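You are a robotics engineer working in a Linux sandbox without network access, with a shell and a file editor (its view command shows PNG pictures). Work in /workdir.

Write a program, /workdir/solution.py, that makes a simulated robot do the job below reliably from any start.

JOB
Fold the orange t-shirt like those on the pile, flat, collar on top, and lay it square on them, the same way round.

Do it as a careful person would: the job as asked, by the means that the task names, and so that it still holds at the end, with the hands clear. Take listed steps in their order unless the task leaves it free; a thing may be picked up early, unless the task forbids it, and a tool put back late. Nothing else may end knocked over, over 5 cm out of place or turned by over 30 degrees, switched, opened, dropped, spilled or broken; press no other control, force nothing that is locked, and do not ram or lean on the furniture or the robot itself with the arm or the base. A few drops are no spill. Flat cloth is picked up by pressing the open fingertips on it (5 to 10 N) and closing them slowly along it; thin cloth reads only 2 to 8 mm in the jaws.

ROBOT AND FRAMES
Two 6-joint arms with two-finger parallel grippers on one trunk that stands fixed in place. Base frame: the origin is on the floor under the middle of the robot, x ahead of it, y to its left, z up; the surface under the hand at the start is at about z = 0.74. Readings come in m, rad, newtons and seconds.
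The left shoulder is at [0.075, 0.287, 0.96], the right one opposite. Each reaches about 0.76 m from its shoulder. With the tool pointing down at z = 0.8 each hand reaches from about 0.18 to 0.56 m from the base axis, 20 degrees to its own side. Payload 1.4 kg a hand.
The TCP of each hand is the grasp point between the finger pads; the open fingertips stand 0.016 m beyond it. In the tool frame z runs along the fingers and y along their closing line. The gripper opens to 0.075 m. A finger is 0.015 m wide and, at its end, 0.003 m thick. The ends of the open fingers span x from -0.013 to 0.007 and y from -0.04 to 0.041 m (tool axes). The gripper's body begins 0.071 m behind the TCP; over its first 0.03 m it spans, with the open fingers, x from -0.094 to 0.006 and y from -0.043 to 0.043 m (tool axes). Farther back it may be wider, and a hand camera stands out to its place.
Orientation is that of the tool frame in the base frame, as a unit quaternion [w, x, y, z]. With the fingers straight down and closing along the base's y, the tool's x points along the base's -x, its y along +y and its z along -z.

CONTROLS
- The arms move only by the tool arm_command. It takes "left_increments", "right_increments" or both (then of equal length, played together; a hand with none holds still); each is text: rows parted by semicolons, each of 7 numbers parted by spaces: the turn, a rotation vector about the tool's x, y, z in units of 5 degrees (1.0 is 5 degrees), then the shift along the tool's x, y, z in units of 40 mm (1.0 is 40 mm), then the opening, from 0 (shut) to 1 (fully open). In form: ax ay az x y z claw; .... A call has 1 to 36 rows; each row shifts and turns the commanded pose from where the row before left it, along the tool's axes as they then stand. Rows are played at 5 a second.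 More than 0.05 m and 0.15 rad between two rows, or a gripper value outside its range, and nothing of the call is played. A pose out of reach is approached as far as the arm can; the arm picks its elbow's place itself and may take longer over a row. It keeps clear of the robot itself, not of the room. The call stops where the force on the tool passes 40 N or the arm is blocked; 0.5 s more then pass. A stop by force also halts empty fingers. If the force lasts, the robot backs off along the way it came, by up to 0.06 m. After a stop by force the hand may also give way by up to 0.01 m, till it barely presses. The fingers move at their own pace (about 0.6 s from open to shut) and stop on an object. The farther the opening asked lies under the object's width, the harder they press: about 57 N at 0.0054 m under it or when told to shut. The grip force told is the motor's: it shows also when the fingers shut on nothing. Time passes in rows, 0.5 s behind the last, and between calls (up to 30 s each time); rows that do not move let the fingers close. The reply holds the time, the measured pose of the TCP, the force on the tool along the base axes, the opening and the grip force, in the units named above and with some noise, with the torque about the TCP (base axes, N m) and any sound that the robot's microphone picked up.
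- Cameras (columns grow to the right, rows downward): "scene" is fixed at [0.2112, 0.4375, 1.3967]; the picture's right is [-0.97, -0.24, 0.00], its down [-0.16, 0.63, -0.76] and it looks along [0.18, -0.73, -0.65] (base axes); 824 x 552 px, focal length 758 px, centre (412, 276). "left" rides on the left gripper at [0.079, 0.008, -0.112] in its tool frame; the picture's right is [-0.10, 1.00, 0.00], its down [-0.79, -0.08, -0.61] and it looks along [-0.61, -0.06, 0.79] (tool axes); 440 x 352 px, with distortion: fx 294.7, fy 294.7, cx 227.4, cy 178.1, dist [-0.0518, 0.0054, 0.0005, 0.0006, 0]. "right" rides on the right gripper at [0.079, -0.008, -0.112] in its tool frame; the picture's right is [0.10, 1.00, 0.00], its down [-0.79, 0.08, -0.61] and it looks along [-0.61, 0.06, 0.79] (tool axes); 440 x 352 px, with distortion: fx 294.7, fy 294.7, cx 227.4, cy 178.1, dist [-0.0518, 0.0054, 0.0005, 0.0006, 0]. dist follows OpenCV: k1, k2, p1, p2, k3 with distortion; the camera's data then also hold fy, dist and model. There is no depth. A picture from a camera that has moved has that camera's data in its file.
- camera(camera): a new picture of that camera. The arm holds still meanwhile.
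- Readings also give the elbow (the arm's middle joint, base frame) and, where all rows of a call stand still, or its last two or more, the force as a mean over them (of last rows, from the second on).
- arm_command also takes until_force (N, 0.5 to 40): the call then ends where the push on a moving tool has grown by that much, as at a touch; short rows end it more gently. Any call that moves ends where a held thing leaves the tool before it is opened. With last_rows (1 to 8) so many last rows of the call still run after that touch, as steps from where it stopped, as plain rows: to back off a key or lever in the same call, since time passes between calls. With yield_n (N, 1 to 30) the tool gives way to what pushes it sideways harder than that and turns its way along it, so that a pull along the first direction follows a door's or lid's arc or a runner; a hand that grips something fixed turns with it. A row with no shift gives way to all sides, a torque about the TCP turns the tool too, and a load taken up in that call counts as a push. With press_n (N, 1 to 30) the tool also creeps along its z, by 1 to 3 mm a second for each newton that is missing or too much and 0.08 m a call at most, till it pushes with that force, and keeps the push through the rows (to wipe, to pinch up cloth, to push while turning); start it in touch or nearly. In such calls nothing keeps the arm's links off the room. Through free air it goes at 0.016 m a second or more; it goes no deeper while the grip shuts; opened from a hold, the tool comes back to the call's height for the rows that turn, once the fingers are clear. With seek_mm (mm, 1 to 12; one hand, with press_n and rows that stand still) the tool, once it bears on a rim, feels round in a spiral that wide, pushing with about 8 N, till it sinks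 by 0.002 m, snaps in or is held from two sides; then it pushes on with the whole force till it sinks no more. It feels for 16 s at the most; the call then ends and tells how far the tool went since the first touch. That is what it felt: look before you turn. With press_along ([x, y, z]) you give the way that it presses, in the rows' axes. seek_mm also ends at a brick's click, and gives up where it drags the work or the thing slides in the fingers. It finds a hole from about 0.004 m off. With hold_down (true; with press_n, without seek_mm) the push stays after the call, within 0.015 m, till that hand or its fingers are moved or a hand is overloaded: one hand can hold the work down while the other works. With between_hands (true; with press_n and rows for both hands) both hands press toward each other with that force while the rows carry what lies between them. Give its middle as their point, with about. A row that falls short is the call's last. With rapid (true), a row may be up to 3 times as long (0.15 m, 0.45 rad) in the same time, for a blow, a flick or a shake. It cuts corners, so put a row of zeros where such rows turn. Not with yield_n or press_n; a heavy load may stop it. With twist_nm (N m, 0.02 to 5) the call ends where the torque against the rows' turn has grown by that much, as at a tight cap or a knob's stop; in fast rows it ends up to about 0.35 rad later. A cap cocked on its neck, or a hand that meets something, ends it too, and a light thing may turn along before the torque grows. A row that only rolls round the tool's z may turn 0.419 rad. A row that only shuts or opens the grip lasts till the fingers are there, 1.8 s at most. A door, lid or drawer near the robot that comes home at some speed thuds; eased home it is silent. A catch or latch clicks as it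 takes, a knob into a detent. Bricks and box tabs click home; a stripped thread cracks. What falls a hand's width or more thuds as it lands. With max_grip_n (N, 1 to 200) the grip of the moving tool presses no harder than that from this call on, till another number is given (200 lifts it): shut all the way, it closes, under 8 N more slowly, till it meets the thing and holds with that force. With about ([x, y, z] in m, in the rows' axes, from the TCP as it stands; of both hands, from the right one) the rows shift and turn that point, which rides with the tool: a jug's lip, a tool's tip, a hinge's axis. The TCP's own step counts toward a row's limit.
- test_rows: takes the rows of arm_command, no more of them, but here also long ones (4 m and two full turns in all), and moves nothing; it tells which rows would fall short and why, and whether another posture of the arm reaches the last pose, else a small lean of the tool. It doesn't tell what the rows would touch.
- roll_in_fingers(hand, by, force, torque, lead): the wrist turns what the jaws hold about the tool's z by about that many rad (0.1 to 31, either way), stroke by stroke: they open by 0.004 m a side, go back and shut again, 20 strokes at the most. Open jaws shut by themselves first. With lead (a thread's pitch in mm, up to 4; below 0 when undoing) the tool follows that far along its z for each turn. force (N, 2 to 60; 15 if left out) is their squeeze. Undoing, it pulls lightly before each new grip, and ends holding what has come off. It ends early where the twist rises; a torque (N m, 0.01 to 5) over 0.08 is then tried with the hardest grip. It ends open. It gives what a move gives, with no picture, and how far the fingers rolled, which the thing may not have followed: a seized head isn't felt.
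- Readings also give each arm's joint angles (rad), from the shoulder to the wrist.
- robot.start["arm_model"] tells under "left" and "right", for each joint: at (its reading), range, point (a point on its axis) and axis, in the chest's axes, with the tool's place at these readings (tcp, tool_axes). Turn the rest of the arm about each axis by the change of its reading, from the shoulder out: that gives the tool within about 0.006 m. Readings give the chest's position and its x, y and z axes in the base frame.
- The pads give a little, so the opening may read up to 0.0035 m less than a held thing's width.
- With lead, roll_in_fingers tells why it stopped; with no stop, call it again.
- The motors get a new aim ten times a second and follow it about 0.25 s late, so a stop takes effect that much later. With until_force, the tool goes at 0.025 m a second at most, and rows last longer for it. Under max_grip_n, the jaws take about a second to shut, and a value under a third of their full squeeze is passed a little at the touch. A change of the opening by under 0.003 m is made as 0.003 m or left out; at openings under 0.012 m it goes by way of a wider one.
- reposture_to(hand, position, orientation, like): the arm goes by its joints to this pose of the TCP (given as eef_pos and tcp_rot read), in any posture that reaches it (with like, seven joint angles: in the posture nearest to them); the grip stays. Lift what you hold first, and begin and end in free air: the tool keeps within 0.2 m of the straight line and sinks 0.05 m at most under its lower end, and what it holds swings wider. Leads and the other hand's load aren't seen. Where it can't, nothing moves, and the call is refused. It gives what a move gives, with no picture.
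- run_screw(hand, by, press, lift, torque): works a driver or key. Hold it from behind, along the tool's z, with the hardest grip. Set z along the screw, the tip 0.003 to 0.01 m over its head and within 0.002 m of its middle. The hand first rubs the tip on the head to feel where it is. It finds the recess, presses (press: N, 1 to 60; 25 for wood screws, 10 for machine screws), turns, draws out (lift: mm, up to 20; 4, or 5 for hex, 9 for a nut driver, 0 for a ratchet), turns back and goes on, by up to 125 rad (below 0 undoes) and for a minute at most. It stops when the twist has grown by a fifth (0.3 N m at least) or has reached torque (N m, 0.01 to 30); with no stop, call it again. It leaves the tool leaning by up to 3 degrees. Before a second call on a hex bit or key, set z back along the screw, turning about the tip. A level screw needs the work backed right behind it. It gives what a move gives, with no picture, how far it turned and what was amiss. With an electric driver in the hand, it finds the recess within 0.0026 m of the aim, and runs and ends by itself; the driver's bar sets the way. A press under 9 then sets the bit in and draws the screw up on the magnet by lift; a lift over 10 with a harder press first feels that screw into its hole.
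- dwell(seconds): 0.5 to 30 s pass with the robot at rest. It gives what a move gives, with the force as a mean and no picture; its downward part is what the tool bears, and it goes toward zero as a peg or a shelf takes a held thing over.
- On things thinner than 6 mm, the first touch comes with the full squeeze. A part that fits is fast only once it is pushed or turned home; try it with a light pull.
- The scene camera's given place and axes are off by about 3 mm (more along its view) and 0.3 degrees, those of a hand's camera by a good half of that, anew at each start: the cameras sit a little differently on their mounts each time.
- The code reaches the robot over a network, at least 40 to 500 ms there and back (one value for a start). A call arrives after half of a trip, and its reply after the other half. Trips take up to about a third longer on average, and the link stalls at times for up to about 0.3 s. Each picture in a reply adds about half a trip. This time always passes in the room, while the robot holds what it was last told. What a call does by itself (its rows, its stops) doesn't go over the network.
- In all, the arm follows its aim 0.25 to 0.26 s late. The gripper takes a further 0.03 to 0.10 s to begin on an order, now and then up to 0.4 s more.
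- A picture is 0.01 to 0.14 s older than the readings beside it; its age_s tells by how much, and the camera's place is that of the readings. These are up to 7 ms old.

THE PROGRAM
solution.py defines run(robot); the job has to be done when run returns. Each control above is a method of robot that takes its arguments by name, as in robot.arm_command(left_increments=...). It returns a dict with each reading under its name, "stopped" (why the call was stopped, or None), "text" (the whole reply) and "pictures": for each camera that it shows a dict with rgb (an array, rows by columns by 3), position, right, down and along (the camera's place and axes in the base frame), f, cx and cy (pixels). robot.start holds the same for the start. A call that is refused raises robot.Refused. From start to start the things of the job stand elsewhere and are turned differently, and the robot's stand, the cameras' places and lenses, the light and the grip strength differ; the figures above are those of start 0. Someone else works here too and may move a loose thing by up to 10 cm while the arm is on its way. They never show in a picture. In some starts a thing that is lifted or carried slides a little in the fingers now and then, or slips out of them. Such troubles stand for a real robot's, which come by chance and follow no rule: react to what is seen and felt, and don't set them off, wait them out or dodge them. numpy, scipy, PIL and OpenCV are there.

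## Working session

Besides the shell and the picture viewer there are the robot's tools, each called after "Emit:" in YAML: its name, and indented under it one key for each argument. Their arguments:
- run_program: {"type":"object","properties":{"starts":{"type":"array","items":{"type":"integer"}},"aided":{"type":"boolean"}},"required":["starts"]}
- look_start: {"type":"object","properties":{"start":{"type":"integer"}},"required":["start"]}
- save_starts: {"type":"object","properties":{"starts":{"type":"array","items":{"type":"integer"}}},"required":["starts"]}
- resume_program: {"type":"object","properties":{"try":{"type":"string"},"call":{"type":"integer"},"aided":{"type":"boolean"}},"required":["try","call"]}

Start 0 reads:
t: 0.0
left_eef_pos: [0.2611, 0.0799, 0.9911]
left_tcp_rot: [0.0, 0.005, 1.0, -0.005]
left_ft_force: [-0.7, 0.5, -0.2]
left_torque: [-0.02, -0.01, 0.01]
left_finger_gap: 0.0749
left_finger_force: 0.0
left_joint angles: [0.73, 0.213, 0.0, 1.545, 1.377, 1.564, 0.719]
left_elbow: [0.1171, 0.2491, 1.2178]
right_eef_pos: [0.25, -0.1096, 1.0188]
right_tcp_rot: [0.001, -0.003, 1.0, 0.004]
right_ft_force: [-1.0, 0.4, 0.8]
right_torque: [-0.01, 0.04, 0.01]
right_finger_gap: 0.0749
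right_finger_force: 0.0
right_joint angles: [0.681, 0.117, 0.0, 1.546, 1.471, 1.566, 0.674]
right_elbow: [0.0991, -0.268, 1.222]
chest position: [-0.0001, 0.0001, 0.96]
chest axes: [[1.0, -0.0004, 0.0], [0.0004, 1.0, 0.0], [0.0, 0.0, 1.0]]
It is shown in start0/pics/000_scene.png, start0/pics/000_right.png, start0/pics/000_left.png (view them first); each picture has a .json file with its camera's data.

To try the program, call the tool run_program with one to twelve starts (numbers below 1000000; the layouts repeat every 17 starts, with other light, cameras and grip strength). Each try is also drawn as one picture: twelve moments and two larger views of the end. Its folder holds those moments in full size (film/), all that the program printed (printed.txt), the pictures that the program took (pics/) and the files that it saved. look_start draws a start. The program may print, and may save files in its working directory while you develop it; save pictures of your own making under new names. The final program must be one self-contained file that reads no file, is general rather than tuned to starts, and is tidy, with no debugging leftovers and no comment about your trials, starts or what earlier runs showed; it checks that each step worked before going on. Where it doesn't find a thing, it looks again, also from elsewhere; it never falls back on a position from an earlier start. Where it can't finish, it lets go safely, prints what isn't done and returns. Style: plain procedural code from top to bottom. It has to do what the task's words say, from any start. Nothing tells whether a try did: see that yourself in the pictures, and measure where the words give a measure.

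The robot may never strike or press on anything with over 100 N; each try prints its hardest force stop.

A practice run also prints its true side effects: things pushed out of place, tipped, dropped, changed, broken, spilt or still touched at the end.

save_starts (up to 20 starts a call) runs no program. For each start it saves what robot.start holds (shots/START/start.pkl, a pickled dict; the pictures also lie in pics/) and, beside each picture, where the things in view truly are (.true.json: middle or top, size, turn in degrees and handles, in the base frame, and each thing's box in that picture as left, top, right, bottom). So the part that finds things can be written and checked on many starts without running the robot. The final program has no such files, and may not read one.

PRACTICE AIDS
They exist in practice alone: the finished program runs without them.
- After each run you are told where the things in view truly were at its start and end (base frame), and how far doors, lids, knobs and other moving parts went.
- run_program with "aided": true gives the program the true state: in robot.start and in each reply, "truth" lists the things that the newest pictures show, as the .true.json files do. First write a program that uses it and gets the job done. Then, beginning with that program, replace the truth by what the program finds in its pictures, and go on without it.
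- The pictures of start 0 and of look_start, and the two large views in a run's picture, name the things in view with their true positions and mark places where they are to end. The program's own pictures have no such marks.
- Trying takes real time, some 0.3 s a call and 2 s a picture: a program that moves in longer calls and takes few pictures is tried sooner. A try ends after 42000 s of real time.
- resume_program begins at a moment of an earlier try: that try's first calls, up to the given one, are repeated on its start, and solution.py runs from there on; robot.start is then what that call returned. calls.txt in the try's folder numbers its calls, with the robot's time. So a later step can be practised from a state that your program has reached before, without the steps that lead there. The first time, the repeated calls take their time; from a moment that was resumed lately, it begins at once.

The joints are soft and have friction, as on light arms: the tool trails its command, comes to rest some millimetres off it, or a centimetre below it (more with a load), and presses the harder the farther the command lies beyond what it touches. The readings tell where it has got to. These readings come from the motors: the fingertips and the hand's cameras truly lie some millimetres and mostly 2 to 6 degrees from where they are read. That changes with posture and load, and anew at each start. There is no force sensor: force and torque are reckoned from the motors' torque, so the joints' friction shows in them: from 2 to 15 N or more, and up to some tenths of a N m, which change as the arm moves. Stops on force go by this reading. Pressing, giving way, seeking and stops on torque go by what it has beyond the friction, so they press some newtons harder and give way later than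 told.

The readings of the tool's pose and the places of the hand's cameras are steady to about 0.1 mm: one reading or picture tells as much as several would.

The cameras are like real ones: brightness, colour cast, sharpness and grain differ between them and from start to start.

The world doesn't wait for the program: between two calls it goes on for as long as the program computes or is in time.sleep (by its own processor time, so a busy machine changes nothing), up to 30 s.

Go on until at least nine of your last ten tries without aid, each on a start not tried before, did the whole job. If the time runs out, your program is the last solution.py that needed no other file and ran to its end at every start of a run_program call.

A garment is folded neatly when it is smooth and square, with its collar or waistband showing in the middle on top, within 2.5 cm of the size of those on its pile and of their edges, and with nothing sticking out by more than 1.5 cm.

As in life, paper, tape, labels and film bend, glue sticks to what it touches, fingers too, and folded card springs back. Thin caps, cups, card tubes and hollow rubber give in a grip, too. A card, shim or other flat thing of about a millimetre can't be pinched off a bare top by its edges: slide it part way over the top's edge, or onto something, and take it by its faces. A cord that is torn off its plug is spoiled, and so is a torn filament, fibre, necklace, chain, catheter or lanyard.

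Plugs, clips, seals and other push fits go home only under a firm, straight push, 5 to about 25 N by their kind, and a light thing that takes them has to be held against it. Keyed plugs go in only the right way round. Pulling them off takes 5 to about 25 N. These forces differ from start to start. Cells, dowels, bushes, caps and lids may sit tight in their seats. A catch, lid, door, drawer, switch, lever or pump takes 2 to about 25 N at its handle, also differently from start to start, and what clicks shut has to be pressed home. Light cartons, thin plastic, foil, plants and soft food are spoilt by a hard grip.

```bash
cd /workdir; ls -laR . | head -50; cat start0/pics/*.json; nproc; free -g; python3 -V; pip list 2>/dev/null
```

```text
.:
total 16
drwxr-xr-x  4 agent agent 4096 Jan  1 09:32 .
drwxr-xr-x 22 root  root  4096 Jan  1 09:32 ..
drwxr-xr-x  2 agent agent 4096 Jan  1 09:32 pics
drwxr-xr-x  3 agent agent 4096 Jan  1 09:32 start0

./pics:
total 8
drwxr-xr-x 2 agent agent 4096 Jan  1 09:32 .
drwxr-xr-x 4 agent agent 4096 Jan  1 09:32 ..

./start0:
total 12
drwxr-xr-x 3 agent agent 4096 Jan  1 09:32 .
drwxr-xr-x 4 agent agent 4096 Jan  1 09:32 ..
drwxr-xr-x 2 agent agent 4096 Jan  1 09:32 pics

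./start0/pics:
total 940
drwxr-xr-x 2 agent agent   4096 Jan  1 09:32 .
drwxr-xr-x 3 agent agent   4096 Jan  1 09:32 ..
-rw-r--r-- 1 agent agent    276 Jan  1  1970 000_left.json
-rw-r--r-- 1 agent agent 173707 Jan  1  1970 000_left.png
-rw-r--r-- 1 agent agent    275 Jan  1  1970 000_right.json
-rw-r--r-- 1 agent agent 203211 Jan  1  1970 000_right.png
-rw-r--r-- 1 agent agent    198 Jan  1  1970 000_scene.json
-rw-r--r-- 1 agent agent 559966 Jan  1  1970 000_scene.png
{"position": [0.1824, 0.0893, 1.103], "right": [0.1087, 0.994, -0.0105], "down": [0.7863, -0.0795, 0.6128], "along": [0.6082, -0.0749, -0.7903], "f": 294.7, "cx": 227.4, "cy": 178.1, "fy": 294.7, "dist": [-0.0518, 0.0054, 0.0005, 0.0006, 0], "model": "radial", "age_s": 0.029}{"position": [0.1715, -0.1187, 1.1316], "right": [-0.1045, 0.9945, 0.0077], "down": [0.7862, 0.0778, 0.6131], "along": [0.609, 0.0701, -0.7901], "f": 294.7, "cx": 227.4, "cy": 178.1, "fy": 294.7, "dist": [-0.0518, 0.0054, 0.0005, 0.0006, 0], "model": "radial", "age_s": 0.05}{"position": [0.2112, 0.4375, 1.3967], "right": [-0.9707, -0.2404, 0.0], "down": [-0.1572, 0.6348, -0.7565], "along": [0.1818, -0.7343, -0.654], "f": 758.3, "cx": 412.0, "cy": 276.0, "age_s": 0.052}2
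               total        used        free      shared  buff/cache   available
Mem:               3           0           3           0           0           3
Swap:              0           0           0
Python 3.13.15
```

View /workdir/start0/pics/000_scene.png

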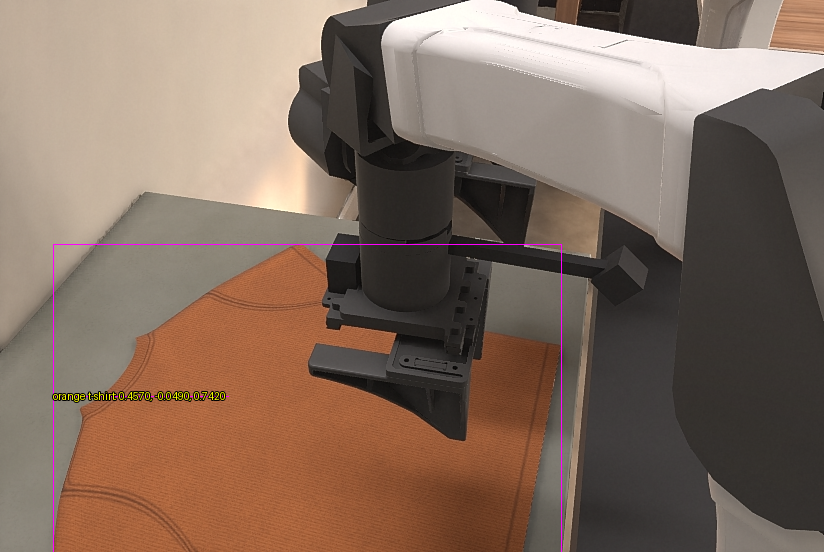

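View /workdir/start0/pics/000_left.png

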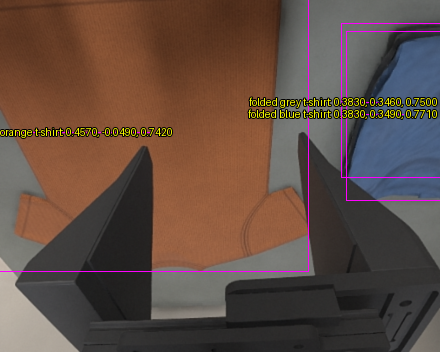

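View /workdir/start0/pics/000_right.png

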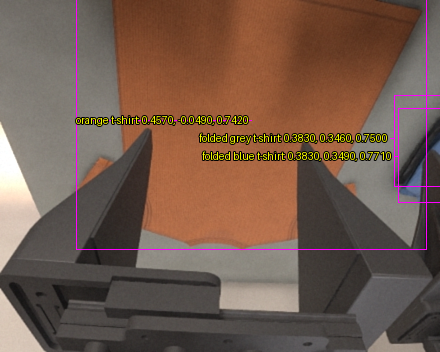

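Emit:
save_starts:
  starts: [0,1,2,3,4,5,6,7,8,9,10,11,12,13,14,15,16]

```text
shots/0: start.pkl, pics/000_scene.true.json, pics/000_right.true.json, pics/000_left.true.json
shots/1: start.pkl, pics/000_scene.true.json, pics/000_right.true.json, pics/000_left.true.json
shots/2: start.pkl, pics/000_scene.true.json, pics/000_right.true.json, pics/000_left.true.json
shots/3: start.pkl, pics/000_scene.true.json, pics/000_right.true.json, pics/000_left.true.json
shots/4: start.pkl, pics/000_scene.true.json, pics/000_right.true.json, pics/000_left.true.json
shots/5: start.pkl, pics/000_scene.true.json, pics/000_right.true.json, pics/000_left.true.json
shots/6: start.pkl, pics/000_scene.true.json, pics/000_right.true.json, pics/000_left.true.json
shots/7: start.pkl, pics/000_scene.true.json, pics/000_right.true.json, pics/000_left.true.json
shots/8: start.pkl, pics/000_scene.true.json, pics/000_right.true.json, pics/000_left.true.json
shots/9: start.pkl, pics/000_scene.true.json, pics/000_right.true.json, pics/000_left.true.json
shots/10: start.pkl, pics/000_scene.true.json, pics/000_right.true.json, pics/000_left.true.json
shots/11: start.pkl, pics/000_scene.true.json, pics/000_right.true.json, pics/000_left.true.json
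shots/12: start.pkl, pics/000_scene.true.json, pics/000_right.true.json, pics/000_left.true.json
shots/13: start.pkl, pics/000_scene.true.json, pics/000_right.true.json, pics/000_left.true.json
shots/14: start.pkl, pics/000_scene.true.json, pics/000_right.true.json, pics/000_left.true.json
shots/15: start.pkl, pics/000_scene.true.json, pics/000_right.true.json, pics/000_left.true.json
shots/16: start.pkl, pics/000_scene.true.json, pics/000_right.true.json, pics/000_left.true.json
```

Emit:
look_start:
  start: 1

```text
t: 0.0
left_eef_pos: [0.3124, 0.1199, 0.9893]
left_tcp_rot: [0.003, 0.004, 1.0, -0.003]
left_ft_force: [0.4, -0.1, -0.1]
left_torque: [0.0, 0.01, 0.01]
left_finger_gap: 0.075
left_finger_force: 0.1
left_joint angles: [0.546, 0.283, 0.0, 1.464, 1.389, 1.569, 0.538]
left_elbow: [0.1398, 0.251, 1.2139]
right_eef_pos: [0.3564, -0.2203, 0.98]
right_tcp_rot: [0.003, -0.003, 1.0, 0.003]
right_ft_force: [-0.1, 1.1, 0.6]
right_torque: [-0.03, -0.01, -0.03]
right_finger_gap: 0.075
right_finger_force: 0.1
right_joint angles: [0.229, 0.291, 0.0, 1.489, 1.354, 1.566, 0.22]
right_elbow: [0.1531, -0.2782, 1.2128]
chest position: [0.0001, -0.0, 0.9601]
chest axes: [[1.0, 0.0, 0.0], [0.0, 1.0, 0.0], [0.0, 0.0, 1.0]]
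pictures: runs/002_start1/pics/000_scene.png, runs/002_start1/pics/000_right.png, runs/002_start1/pics/000_left.png
```

```bash
cd /workdir; cat shots/0/pics/000_scene.true.json; echo; cat shots/0/pics/000_left.true.json; echo; python3 -c "
import pickle,numpy as np
s=pickle.load(open('shots/0/start.pkl','rb'))
for k,v in s.items():
    if k=='pictures':
        for c,p in v.items(): print(c,{a:(b if a!='rgb' else b.shape) for a,b in p.items()})
    else: print(k,repr(v))
"; python3 -c "
import numpy,scipy,PIL,cv2;print(numpy.__version__,scipy.__version__,PIL.__version__,cv2.__version__)
import matplotlib"
```

```text
{"time_s": 0.0, "things": [{"name": "orange t-shirt", "centre": [0.457, -0.049, 0.742], "corners": [[0.573, -0.328, 0.743], [0.594, 0.221, 0.743], [0.205, 0.144, 0.742], [0.19, -0.221, 0.742]], "top_z": 0.748, "own_corners": [[0.19, -0.221, 0.742], [0.205, 0.144, 0.742], [0.594, 0.221, 0.743], [0.573, -0.328, 0.743]], "lies_open": 1.0, "neck": [0.681, -0.057, 0.742], "box": [53, 244, 561, 552]}, {"name": "folded blue t-shirt", "centre": [0.383, 0.349, 0.771], "size": [0.215, 0.244, 0.021], "yaw": -95.0, "tilt": 0, "foot_top_z": [0.761, 0.781]}, {"name": "folded grey t-shirt", "centre": [0.383, 0.346, 0.75], "size": [0.215, 0.244, 0.021], "yaw": -96.0, "tilt": 0, "foot_top_z": [0.738, 0.762]}]}
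{"time_s": 0.0, "things": [{"name": "orange t-shirt", "centre": [0.457, -0.049, 0.742], "corners": [[0.573, -0.328, 0.743], [0.594, 0.221, 0.743], [0.205, 0.144, 0.742], [0.19, -0.221, 0.742]], "top_z": 0.748, "own_corners": [[0.19, -0.221, 0.742], [0.205, 0.144, 0.742], [0.594, 0.221, 0.743], [0.573, -0.328, 0.743]], "lies_open": 1.0, "neck": [0.681, -0.057, 0.742], "box": [-4, -9, 308, 271]}, {"name": "folded blue t-shirt", "centre": [0.383, 0.349, 0.771], "size": [0.215, 0.244, 0.021], "yaw": -95.0, "tilt": 0, "foot_top_z": [0.761, 0.781], "box": [346, 31, 461, 200]}, {"name": "folded grey t-shirt", "centre": [0.383, 0.346, 0.75], "size": [0.215, 0.244, 0.021], "yaw": -96.0, "tilt": 0, "foot_top_z": [0.738, 0.762], "box": [341, 23, 461, 177]}]}
stopped None
text 't: 0.0\nleft_eef_pos: [0.2611, 0.0799, 0.9911]\nleft_tcp_rot: [0.0, 0.005, 1.0, -0.005]\nleft_ft_force: [-0.7, 0.5, -0.2]\nleft_torque: [-0.02, -0.01, 0.01]\nleft_finger_gap: 0.0749\nleft_finger_force: 0.0\nleft_joint angles: [0.73, 0.213, 0.0, 1.545, 1.377, 1.564, 0.719]\nleft_elbow: [0.1171, 0.2491, 1.2178]\nright_eef_pos: [0.25, -0.1096, 1.0188]\nright_tcp_rot: [0.001, -0.003, 1.0, 0.004]\nright_ft_force: [-1.0, 0.4, 0.8]\nright_torque: [-0.01, 0.04, 0.01]\nright_finger_gap: 0.0749\nright_finger_force: 0.0\nright_joint angles: [0.681, 0.117, 0.0, 1.546, 1.471, 1.566, 0.674]\nright_elbow: [0.0991, -0.268, 1.222]\nchest position: [-0.0001, 0.0001, 0.96]\nchest axes: [[1.0, -0.0004, 0.0], [0.0004, 1.0, 0.0], [0.0, 0.0, 1.0]]'
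t 0.0
left_eef_pos [0.2611, 0.0799, 0.9911]
left_tcp_rot [0.0, 0.005, 1.0, -0.005]
left_ft_force [-0.7, 0.5, -0.2]
left_torque [-0.02, -0.01, 0.01]
left_finger_gap 0.0749
left_finger_force 0.0
left_joint angles [0.73, 0.213, 0.0, 1.545, 1.377, 1.564, 0.719]
left_elbow [0.1171, 0.2491, 1.2178]
right_eef_pos [0.25, -0.1096, 1.0188]
right_tcp_rot [0.001, -0.003, 1.0, 0.004]
right_ft_force [-1.0, 0.4, 0.8]
right_torque [-0.01, 0.04, 0.01]
right_finger_gap 0.0749
right_finger_force 0.0
right_joint angles [0.681, 0.117, 0.0, 1.546, 1.471, 1.566, 0.674]
right_elbow [0.0991, -0.268, 1.222]
chest position [-0.0001, 0.0001, 0.96]
chest axes [[1.0, -0.0004, 0.0], [0.0004, 1.0, 0.0], [0.0, 0.0, 1.0]]
scene {'position': array([0.2112, 0.4375, 1.3967]), 'right': array([-0.9707, -0.2404,  0.    ]), 'down': array([-0.1572,  0.6348, -0.7565]), 'along': array([ 0.1818, -0.7343, -0.654 ]), 'f': 758.3, 'cx': 412.0, 'cy': 276.0, 'age_s': 0.052, 'rgb': (552, 824, 3)}
right {'position': array([ 0.1715, -0.1187,  1.1316]), 'right': array([-0.1045,  0.9945,  0.0077]), 'down': array([0.7862, 0.0778, 0.6131]), 'along': array([ 0.609 ,  0.0701, -0.7901]), 'f': 294.7, 'cx': 227.4, 'cy': 178.1, 'fy': 294.7, 'dist': array([-0.0518,  0.0054,  0.0005,  0.0006,  0.    ]), 'model': 'radial', 'age_s': 0.05, 'rgb': (352, 440, 3)}
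left {'position': array([0.1824, 0.0893, 1.103 ]), 'right': array([ 0.1087,  0.994 , -0.0105]), 'down': array([ 0.7863, -0.0795,  0.6128]), 'along': array([ 0.6082, -0.0749, -0.7903]), 'f': 294.7, 'cx': 227.4, 'cy': 178.1, 'fy': 294.7, 'dist': array([-0.0518,  0.0054,  0.0005,  0.0006,  0.    ]), 'model': 'radial', 'age_s': 0.029, 'rgb': (352, 440, 3)}
arm_model {'left': {'at': [0.72937, 0.21363, 0.0, 1.54409, 1.37689, 1.56382, 0.71855], 'range': [[-2.58309, 3.01942], [-1.53589, 2.05949], [0.0, 0.0], [0.03491, 3.05433], [-1.53589, 1.53589], [0.03491, 3.10669], [-2.05949, 2.05949]], 'point': [[0.06, 0.3, -0.0409], [0.0749, 0.2867, 0.0], [0.0749, 0.2867, 0.0], [0.1166, 0.2494, 0.258], [0.3044, 0.0815, 0.2714], [0.3343, 0.0549, 0.1977], [0.3048, 0.0808, 0.1621]], 'axis': [[0.0, 0.0, -1.0], [0.6664, 0.7456, 0.0], [0.0, 0.0, 0.0], [0.6664, 0.7456, 0.0], [0.6664, 0.7456, 0.0], [0.7456, -0.6664, 0.0071], [-0.0007, 0.0099, 1.0]], 'slides': [False, False, False, False, False, False, False], 'tcp': [0.2609, 0.08, 0.0311], 'tool_axes': [[-0.9999, 0.0109, -0.0008], [0.0109, 0.9999, -0.0099], [0.0007, -0.0099, -1.0]]}, 'right': {'at': [0.6812, 0.11764, 0.0, 1.54619, 1.47131, 1.56504, 0.67352], 'range': [[-2.58309, 3.01942], [-1.53589, 2.05949], [0.0, 0.0], [0.03491, 3.05433], [-1.53589, 1.53589], [0.03491, 3.10669], [-2.05949, 2.05949]], 'point': [[0.06, -0.3, -0.0409], [0.0755, -0.2874, 0.0], [0.0755, -0.2874, 0.0], [0.0996, -0.2679, 0.2622], [0.2934, -0.1107, 0.2991], [0.3245, -0.0856, 0.2254], [0.2939, -0.1101, 0.1898]], 'axis': [[0.0, 0.0, 1.0], [-0.6298, 0.7768, 0.0], [0.0, 0.0, 0.0], [-0.6298, 0.7768, 0.0], [-0.6298, 0.7768, 0.0], [-0.7768, -0.6298, -0.0064], [0.0013, 0.0085, -1.0]], 'slides': [False, False, False, False, False, False, False], 'tcp': [0.25, -0.1094, 0.0588], 'tool_axes':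 [[-1.0, -0.0077, -0.0014], [-0.0077, 0.9999, 0.0085], [0.0013, 0.0085, -1.0]]}}
2.3.5 1.16.1 12.3.0 4.12.0Traceback (most recent call last):
  File "<string>", line 3, in <module>
    import matplotlib
ModuleNotFoundError: No module named 'matplotlib'
```

```bash
cd /workdir; python3 -c "
import pickle,numpy as np,cv2,json
rows=[]
for i in range(17):
    s=pickle.load(open(f'shots/{i}/start.pkl','rb'))
    p=s['pictures']
    a=cv2.resize(p['scene']['rgb'],(394,264));b=cv2.resize(p['left']['rgb'],(330,264));c=cv2.resize(p['right']['rgb'],(330,264))
    im=np.hstack([a,b,c]).copy(); cv2.putText(im,str(i),(5,25),0,1,(255,0,0),2)
    rows.append(im)
    seen={}
    for c in ['scene','left','right']:
        t=json.load(open(f'shots/{i}/pics/000_{c}.true.json'))
        print(i,c,t) if c=='left' else None
rows.append(np.zeros_like(rows[0]))
for k in range(3):
    r=rows[k*6:k*6+6]
    cv2.imwrite(f'/tmp/m{k}.png',np.vstack([np.hstack(r[j:j+2]) for j in (0,2,4)])[...,::-1])
"
```

```text
0 left {'time_s': 0.0, 'things': [{'name': 'orange t-shirt', 'centre': [0.457, -0.049, 0.742], 'corners': [[0.573, -0.328, 0.743], [0.594, 0.221, 0.743], [0.205, 0.144, 0.742], [0.19, -0.221, 0.742]], 'top_z': 0.748, 'own_corners': [[0.19, -0.221, 0.742], [0.205, 0.144, 0.742], [0.594, 0.221, 0.743], [0.573, -0.328, 0.743]], 'lies_open': 1.0, 'neck': [0.681, -0.057, 0.742], 'box': [-4, -9, 308, 271]}, {'name': 'folded blue t-shirt', 'centre': [0.383, 0.349, 0.771], 'size': [0.215, 0.244, 0.021], 'yaw': -95.0, 'tilt': 0, 'foot_top_z': [0.761, 0.781], 'box': [346, 31, 461, 200]}, {'name': 'folded grey t-shirt', 'centre': [0.383, 0.346, 0.75], 'size': [0.215, 0.244, 0.021], 'yaw': -96.0, 'tilt': 0, 'foot_top_z': [0.738, 0.762], 'box': [341, 23, 461, 177]}]}
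1 left {'time_s': 0.0, 'things': [{'name': 'orange t-shirt', 'centre': [0.442, -0.038, 0.742], 'corners': [[0.187, -0.227, 0.742], [0.576, -0.309, 0.743], [0.562, 0.24, 0.743], [0.178, 0.138, 0.742]], 'top_z': 0.747, 'own_corners': [[0.187, -0.227, 0.742], [0.178, 0.138, 0.742], [0.562, 0.24, 0.743], [0.576, -0.309, 0.743]], 'lies_open': 1.0, 'neck': [0.666, -0.032, 0.742], 'box': [-5, -9, 306, 253]}, {'name': 'folded blue t-shirt', 'centre': [0.422, 0.395, 0.771], 'size': [0.215, 0.244, 0.021], 'yaw': -94.0, 'tilt': 0, 'foot_top_z': [0.761, 0.781], 'box': [350, 8, 461, 187]}, {'name': 'folded grey t-shirt', 'centre': [0.422, 0.392, 0.75], 'size': [0.215, 0.244, 0.021], 'yaw': -96.0, 'tilt': 0, 'foot_top_z': [0.738, 0.762], 'box': [346, 0, 461, 171]}]}
2 left {'time_s': 0.0, 'things': [{'name': 'orange t-shirt', 'centre': [0.436, -0.041, 0.742], 'corners': [[0.176, -0.223, 0.742], [0.562, -0.316, 0.743], [0.563, 0.233, 0.743], [0.177, 0.142, 0.743]], 'top_z': 0.747, 'own_corners': [[0.176, -0.223, 0.742], [0.177, 0.142, 0.743], [0.563, 0.233, 0.743], [0.562, -0.316, 0.743]], 'lies_open': 1.0, 'neck': [0.66, -0.042, 0.742], 'box': [-5, -9, 309, 251]}, {'name': 'folded blue t-shirt', 'centre': [0.388, 0.411, 0.771], 'size': [0.215, 0.244, 0.021], 'yaw': -61.0, 'tilt': 0, 'foot_top_z': [0.761, 0.781], 'box': [384, 0, 461, 182]}, {'name': 'folded grey t-shirt', 'centre': [0.388, 0.412, 0.75], 'size': [0.215, 0.244, 0.021], 'yaw': -63.0, 'tilt': 0, 'foot_top_z': [0.738, 0.762], 'box': [379, -7, 461, 172]}]}
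3 left {'time_s': 0.0, 'things': [{'name': 'orange t-shirt', 'centre': [0.514, -0.114, 0.742], 'corners': [[0.252, -0.293, 0.742], [0.637, -0.39, 0.743], [0.644, 0.158, 0.743], [0.257, 0.071, 0.742]], 'top_z': 0.748, 'own_corners': [[0.252, -0.293, 0.742], [0.257, 0.071, 0.742], [0.644, 0.158, 0.743], [0.637, -0.39, 0.743]], 'lies_open': 1.0, 'neck': [0.738, -0.117, 0.742], 'box': [-4, 29, 279, 274]}, {'name': 'folded blue t-shirt', 'centre': [0.501, 0.345, 0.771], 'size': [0.215, 0.244, 0.021], 'yaw': -96.0, 'tilt': 0, 'foot_top_z': [0.761, 0.781], 'box': [342, 125, 461, 234]}, {'name': 'folded grey t-shirt', 'centre': [0.502, 0.341, 0.75], 'size': [0.215, 0.244, 0.021], 'yaw': -97.0, 'tilt': 0, 'foot_top_z': [0.738, 0.762], 'box': [338, 116, 461, 171]}]}
4 left {'time_s': 0.0, 'things': [{'name': 'orange t-shirt', 'centre': [0.507, 0.004, 0.742], 'corners': [[0.251, -0.184, 0.742], [0.64, -0.268, 0.743], [0.628, 0.281, 0.743], [0.243, 0.18, 0.743]], 'top_z': 0.748, 'own_corners': [[0.251, -0.184, 0.742], [0.243, 0.18, 0.743], [0.628, 0.281, 0.743], [0.64, -0.268, 0.743]], 'lies_open': 1.0, 'neck': [0.731, 0.009, 0.742], 'box': [-4, -9, 310, 274]}]}
5 left {'time_s': 0.0, 'things': [{'name': 'orange t-shirt', 'centre': [0.437, -0.114, 0.742], 'corners': [[0.185, -0.307, 0.742], [0.575, -0.383, 0.743], [0.552, 0.166, 0.743], [0.17, 0.058, 0.742]], 'top_z': 0.747, 'own_corners': [[0.185, -0.307, 0.742], [0.17, 0.058, 0.742], [0.552, 0.166, 0.743], [0.575, -0.383, 0.743]], 'lies_open': 1.0, 'neck': [0.661, -0.105, 0.742], 'box': [-4, -9, 314, 285]}, {'name': 'folded blue t-shirt', 'centre': [0.362, 0.375, 0.771], 'size': [0.215, 0.244, 0.021], 'yaw': -90.0, 'tilt': 0, 'foot_top_z': [0.761, 0.781], 'box': [428, 83, 461, 188]}, {'name': 'folded grey t-shirt', 'centre': [0.362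, 0.376, 0.75], 'size': [0.215, 0.244, 0.021], 'yaw': -92.0, 'tilt': 0, 'foot_top_z': [0.738, 0.762], 'box': [421, 57, 461, 175]}]}
6 left {'time_s': 0.0, 'things': [{'name': 'orange t-shirt', 'centre': [0.501, -0.103, 0.742], 'corners': [[0.242, -0.287, 0.742], [0.629, -0.377, 0.743], [0.626, 0.172, 0.743], [0.24, 0.078, 0.743]], 'top_z': 0.748, 'own_corners': [[0.242, -0.287, 0.742], [0.24, 0.078, 0.743], [0.626, 0.172, 0.743], [0.629, -0.377, 0.743]], 'lies_open': 1.0, 'neck': [0.725, -0.102, 0.742], 'box': [-4, 17, 292, 282]}, {'name': 'folded blue t-shirt', 'centre': [0.526, 0.375, 0.771], 'size': [0.215, 0.244, 0.021], 'yaw': -115.0, 'tilt': 0, 'foot_top_z': [0.761, 0.781], 'box': [367, 129, 461, 244]}]}
7 left {'time_s': 0.0, 'things': [{'name': 'orange t-shirt', 'centre': [0.456, -0.009, 0.742], 'corners': [[0.211, -0.21, 0.742], [0.603, -0.273, 0.743], [0.562, 0.275, 0.743], [0.183, 0.154, 0.742]], 'top_z': 0.747, 'own_corners': [[0.211, -0.21, 0.742], [0.183, 0.154, 0.742], [0.562, 0.275, 0.743], [0.603, -0.273, 0.743]], 'lies_open': 1.0, 'neck': [0.679, 0.008, 0.742], 'box': [-5, -9, 297, 268]}, {'name': 'folded blue t-shirt', 'centre': [0.435, 0.427, 0.771], 'size': [0.215, 0.244, 0.021], 'yaw': -89.0, 'tilt': 0, 'foot_top_z': [0.761, 0.781], 'box': [339, 19, 461, 209]}, {'name': 'folded grey t-shirt', 'centre': [0.435, 0.429, 0.75], 'size': [0.215, 0.244, 0.021], 'yaw': -90.0, 'tilt': 0, 'foot_top_z': [0.738, 0.762], 'box': [336, 11, 461, 167]}]}
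8 left {'time_s': 0.0, 'things': [{'name': 'orange t-shirt', 'centre': [0.452, -0.016, 0.742], 'corners': [[0.55, -0.302, 0.742], [0.606, 0.244, 0.742], [0.212, 0.192, 0.742], [0.175, -0.171, 0.742]], 'top_z': 0.747, 'own_corners': [[0.175, -0.171, 0.742], [0.212, 0.192, 0.742], [0.606, 0.244, 0.742], [0.55, -0.302, 0.742]], 'lies_open': 1.0, 'neck': [0.675, -0.039, 0.742], 'box': [-4, -9, 307, 278]}, {'name': 'folded blue t-shirt', 'centre': [0.303, 0.45, 0.771], 'size': [0.215, 0.244, 0.021], 'yaw': -76.0, 'tilt': 0, 'foot_top_z': [0.761, 0.781], 'box': [431, 5, 461, 160]}, {'name': 'folded grey t-shirt', 'centre': [0.306, 0.458, 0.75], 'size': [0.215, 0.244, 0.021], 'yaw': -77.0, 'tilt': 0, 'foot_top_z': [0.738, 0.762], 'box': [423, -6, 461, 148]}]}
9 left {'time_s': 0.0, 'things': [{'name': 'orange t-shirt', 'centre': [0.447, -0.016, 0.742], 'corners': [[0.556, -0.298, 0.743], [0.591, 0.25, 0.743], [0.2, 0.183, 0.742], [0.176, -0.181, 0.742]], 'top_z': 0.748, 'own_corners': [[0.176, -0.181, 0.742], [0.2, 0.183, 0.742], [0.591, 0.25, 0.743], [0.556, -0.298, 0.743]], 'lies_open': 1.0, 'neck': [0.67, -0.03, 0.742], 'box': [-4, -9, 286, 270]}, {'name': 'folded blue t-shirt', 'centre': [0.503, 0.432, 0.771], 'size': [0.215, 0.244, 0.021], 'yaw': -68.0, 'tilt': 0, 'foot_top_z': [0.761, 0.781], 'box': [340, 87, 461, 244]}, {'name': 'folded grey t-shirt', 'centre': [0.504, 0.435, 0.75], 'size': [0.215, 0.244, 0.021], 'yaw': -70.0, 'tilt': 0, 'foot_top_z': [0.738, 0.762], 'box': [338, 76, 461, 171]}]}
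10 left {'time_s': 0.0, 'things': [{'name': 'orange t-shirt', 'centre': [0.523, -0.108, 0.742], 'corners': [[0.627, -0.392, 0.742], [0.672, 0.155, 0.743], [0.279, 0.095, 0.742], [0.249, -0.268, 0.742]], 'top_z': 0.748, 'own_corners': [[0.249, -0.268, 0.742], [0.279, 0.095, 0.742], [0.672, 0.155, 0.743], [0.627, -0.392, 0.742]], 'lies_open': 1.0, 'neck': [0.746, -0.126, 0.742], 'box': [-4, 5, 283, 286]}, {'name': 'folded blue t-shirt', 'centre': [0.535, 0.381, 0.771], 'size': [0.215, 0.244, 0.021], 'yaw': -108.0, 'tilt': 0, 'foot_top_z': [0.761, 0.781], 'box': [374, 117, 460, 256]}, {'name': 'folded grey t-shirt', 'centre': [0.535, 0.38, 0.75], 'size': [0.215, 0.244, 0.021], 'yaw': -109.0, 'tilt': 0, 'foot_top_z': [0.738, 0.762], 'box': [367, 106, 461, 189]}]}
11 left {'time_s': 0.0, 'things': [{'name': 'orange t-shirt', 'centre': [0.481, -0.057, 0.742], 'corners': [[0.579, -0.343, 0.743], [0.635, 0.203, 0.743], [0.241, 0.151, 0.742], [0.204, -0.212, 0.742]], 'top_z': 0.748, 'own_corners': [[0.204, -0.212, 0.742], [0.241, 0.151, 0.742], [0.635, 0.203, 0.743], [0.579, -0.343, 0.743]], 'lies_open': 1.0, 'neck': [0.704, -0.08, 0.742], 'box': [-5, -9, 309, 261]}, {'name': 'folded blue t-shirt', 'centre': [0.399, 0.404, 0.771], 'size': [0.215, 0.244, 0.021], 'yaw': -69.0, 'tilt': 0, 'foot_top_z': [0.761, 0.781], 'box': [396, 8, 461, 183]}, {'name': 'folded grey t-shirt', 'centre': [0.401, 0.408, 0.75], 'size': [0.215, 0.244, 0.021], 'yaw': -70.0, 'tilt': 0, 'foot_top_z': [0.738, 0.762], 'box': [391, -5, 461, 172]}]}
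12 left {'time_s': 0.0, 'things': [{'name': 'orange t-shirt', 'centre': [0.462, -0.022, 0.742], 'corners': [[0.199, -0.201, 0.742], [0.584, -0.299, 0.743], [0.593, 0.25, 0.743], [0.205, 0.164, 0.743]], 'top_z': 0.748, 'own_corners': [[0.199, -0.201, 0.742], [0.205, 0.164, 0.743], [0.593, 0.25, 0.743], [0.584, -0.299, 0.743]], 'lies_open': 1.0, 'neck': [0.686, -0.026, 0.742], 'box': [-5, -9, 312, 256]}, {'name': 'folded blue t-shirt', 'centre': [0.442, 0.472, 0.771], 'size': [0.215, 0.244, 0.021], 'yaw': -91.0, 'tilt': 0, 'foot_top_z': [0.761, 0.781], 'box': [406, 82, 461, 207]}, {'name': 'folded grey t-shirt', 'centre': [0.442, 0.472, 0.75], 'size': [0.215, 0.244, 0.021], 'yaw': -93.0, 'tilt': 0, 'foot_top_z': [0.738, 0.762], 'box': [401, 65, 461, 189]}]}
13 left {'time_s': 0.0, 'things': [{'name': 'orange t-shirt', 'centre': [0.542, -0.135, 0.742], 'corners': [[0.615, -0.428, 0.743], [0.717, 0.111, 0.742], [0.321, 0.093, 0.743], [0.253, -0.266, 0.742]], 'top_z': 0.747, 'own_corners': [[0.253, -0.266, 0.742], [0.321, 0.093, 0.743], [0.717, 0.111, 0.742], [0.615, -0.428, 0.743]], 'lies_open': 1.0, 'neck': [0.762, -0.177, 0.742], 'box': [-4, 63, 290, 285]}, {'name': 'folded blue t-shirt', 'centre': [0.427, 0.36, 0.771], 'size': [0.215, 0.244, 0.021], 'yaw': -117.0, 'tilt': 0, 'foot_top_z': [0.761, 0.781], 'box': [361, 35, 461, 193]}, {'name': 'folded grey t-shirt', 'centre': [0.428, 0.365, 0.75], 'size': [0.215, 0.244, 0.021], 'yaw': -118.0, 'tilt': 0, 'foot_top_z': [0.738, 0.762], 'box': [357, 23, 461, 157]}]}
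14 left {'time_s': 0.0, 'things': [{'name': 'orange t-shirt', 'centre': [0.443, -0.125, 0.742], 'corners': [[0.194, -0.322, 0.742], [0.585, -0.391, 0.743], [0.554, 0.157, 0.743], [0.173, 0.043, 0.743]], 'top_z': 0.747, 'own_corners': [[0.194, -0.322, 0.742], [0.173, 0.043, 0.743], [0.554, 0.157, 0.743], [0.585, -0.391, 0.743]], 'lies_open': 1.0, 'neck': [0.667, -0.112, 0.742], 'box': [-5, -9, 312, 262]}, {'name': 'folded blue t-shirt', 'centre': [0.461, 0.351, 0.771], 'size': [0.215, 0.244, 0.021], 'yaw': -99.0, 'tilt': 0, 'foot_top_z': [0.761, 0.781], 'box': [375, 87, 461, 230]}, {'name': 'folded grey t-shirt', 'centre': [0.462, 0.345, 0.75], 'size': [0.215, 0.244, 0.021], 'yaw': -100.0, 'tilt': 0, 'foot_top_z': [0.738, 0.762], 'box': [371, 77, 461, 183]}]}
15 left {'time_s': 0.0, 'things': [{'name': 'orange t-shirt', 'centre': [0.493, -0.005, 0.742], 'corners': [[0.231, -0.184, 0.742], [0.616, -0.282, 0.743], [0.624, 0.267, 0.743], [0.236, 0.181, 0.743]], 'top_z': 0.748, 'own_corners': [[0.231, -0.184, 0.742], [0.236, 0.181, 0.743], [0.624, 0.267, 0.743], [0.616, -0.282, 0.743]], 'lies_open': 1.0, 'neck': [0.717, -0.009, 0.742], 'box': [-4, -9, 309, 274]}, {'name': 'folded blue t-shirt', 'centre': [0.515, 0.451, 0.771], 'size': [0.215, 0.244, 0.021], 'yaw': -72.0, 'tilt': 0, 'foot_top_z': [0.761, 0.781], 'box': [366, 100, 461, 233]}, {'name': 'folded grey t-shirt', 'centre': [0.517, 0.458, 0.75], 'size': [0.215, 0.244, 0.021], 'yaw': -74.0, 'tilt': 0, 'foot_top_z': [0.738, 0.762], 'box': [362, 90, 461, 191]}]}
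16 left {'time_s': 0.0, 'things': [{'name': 'orange t-shirt', 'centre': [0.457, -0.112, 0.742], 'corners': [[0.193, -0.289, 0.742], [0.578, -0.389, 0.742], [0.589, 0.159, 0.743], [0.201, 0.075, 0.742]], 'top_z': 0.747, 'own_corners': [[0.193, -0.289, 0.742], [0.201, 0.075, 0.742], [0.589, 0.159, 0.743], [0.578, -0.389, 0.742]], 'lies_open': 1.0, 'neck': [0.681, -0.117, 0.742], 'box': [-4, -9, 314, 295]}, {'name': 'folded blue t-shirt', 'centre': [0.356, 0.334, 0.771], 'size': [0.215, 0.244, 0.021], 'yaw': -98.0, 'tilt': 0, 'foot_top_z': [0.761, 0.781], 'box': [368, -3, 461, 198]}, {'name': 'folded grey t-shirt', 'centre': [0.357, 0.328, 0.75], 'size': [0.215, 0.244, 0.021], 'yaw': -100.0, 'tilt': 0, 'foot_top_z': [0.738, 0.762], 'box': [362, -8, 461, 177]}]}
```

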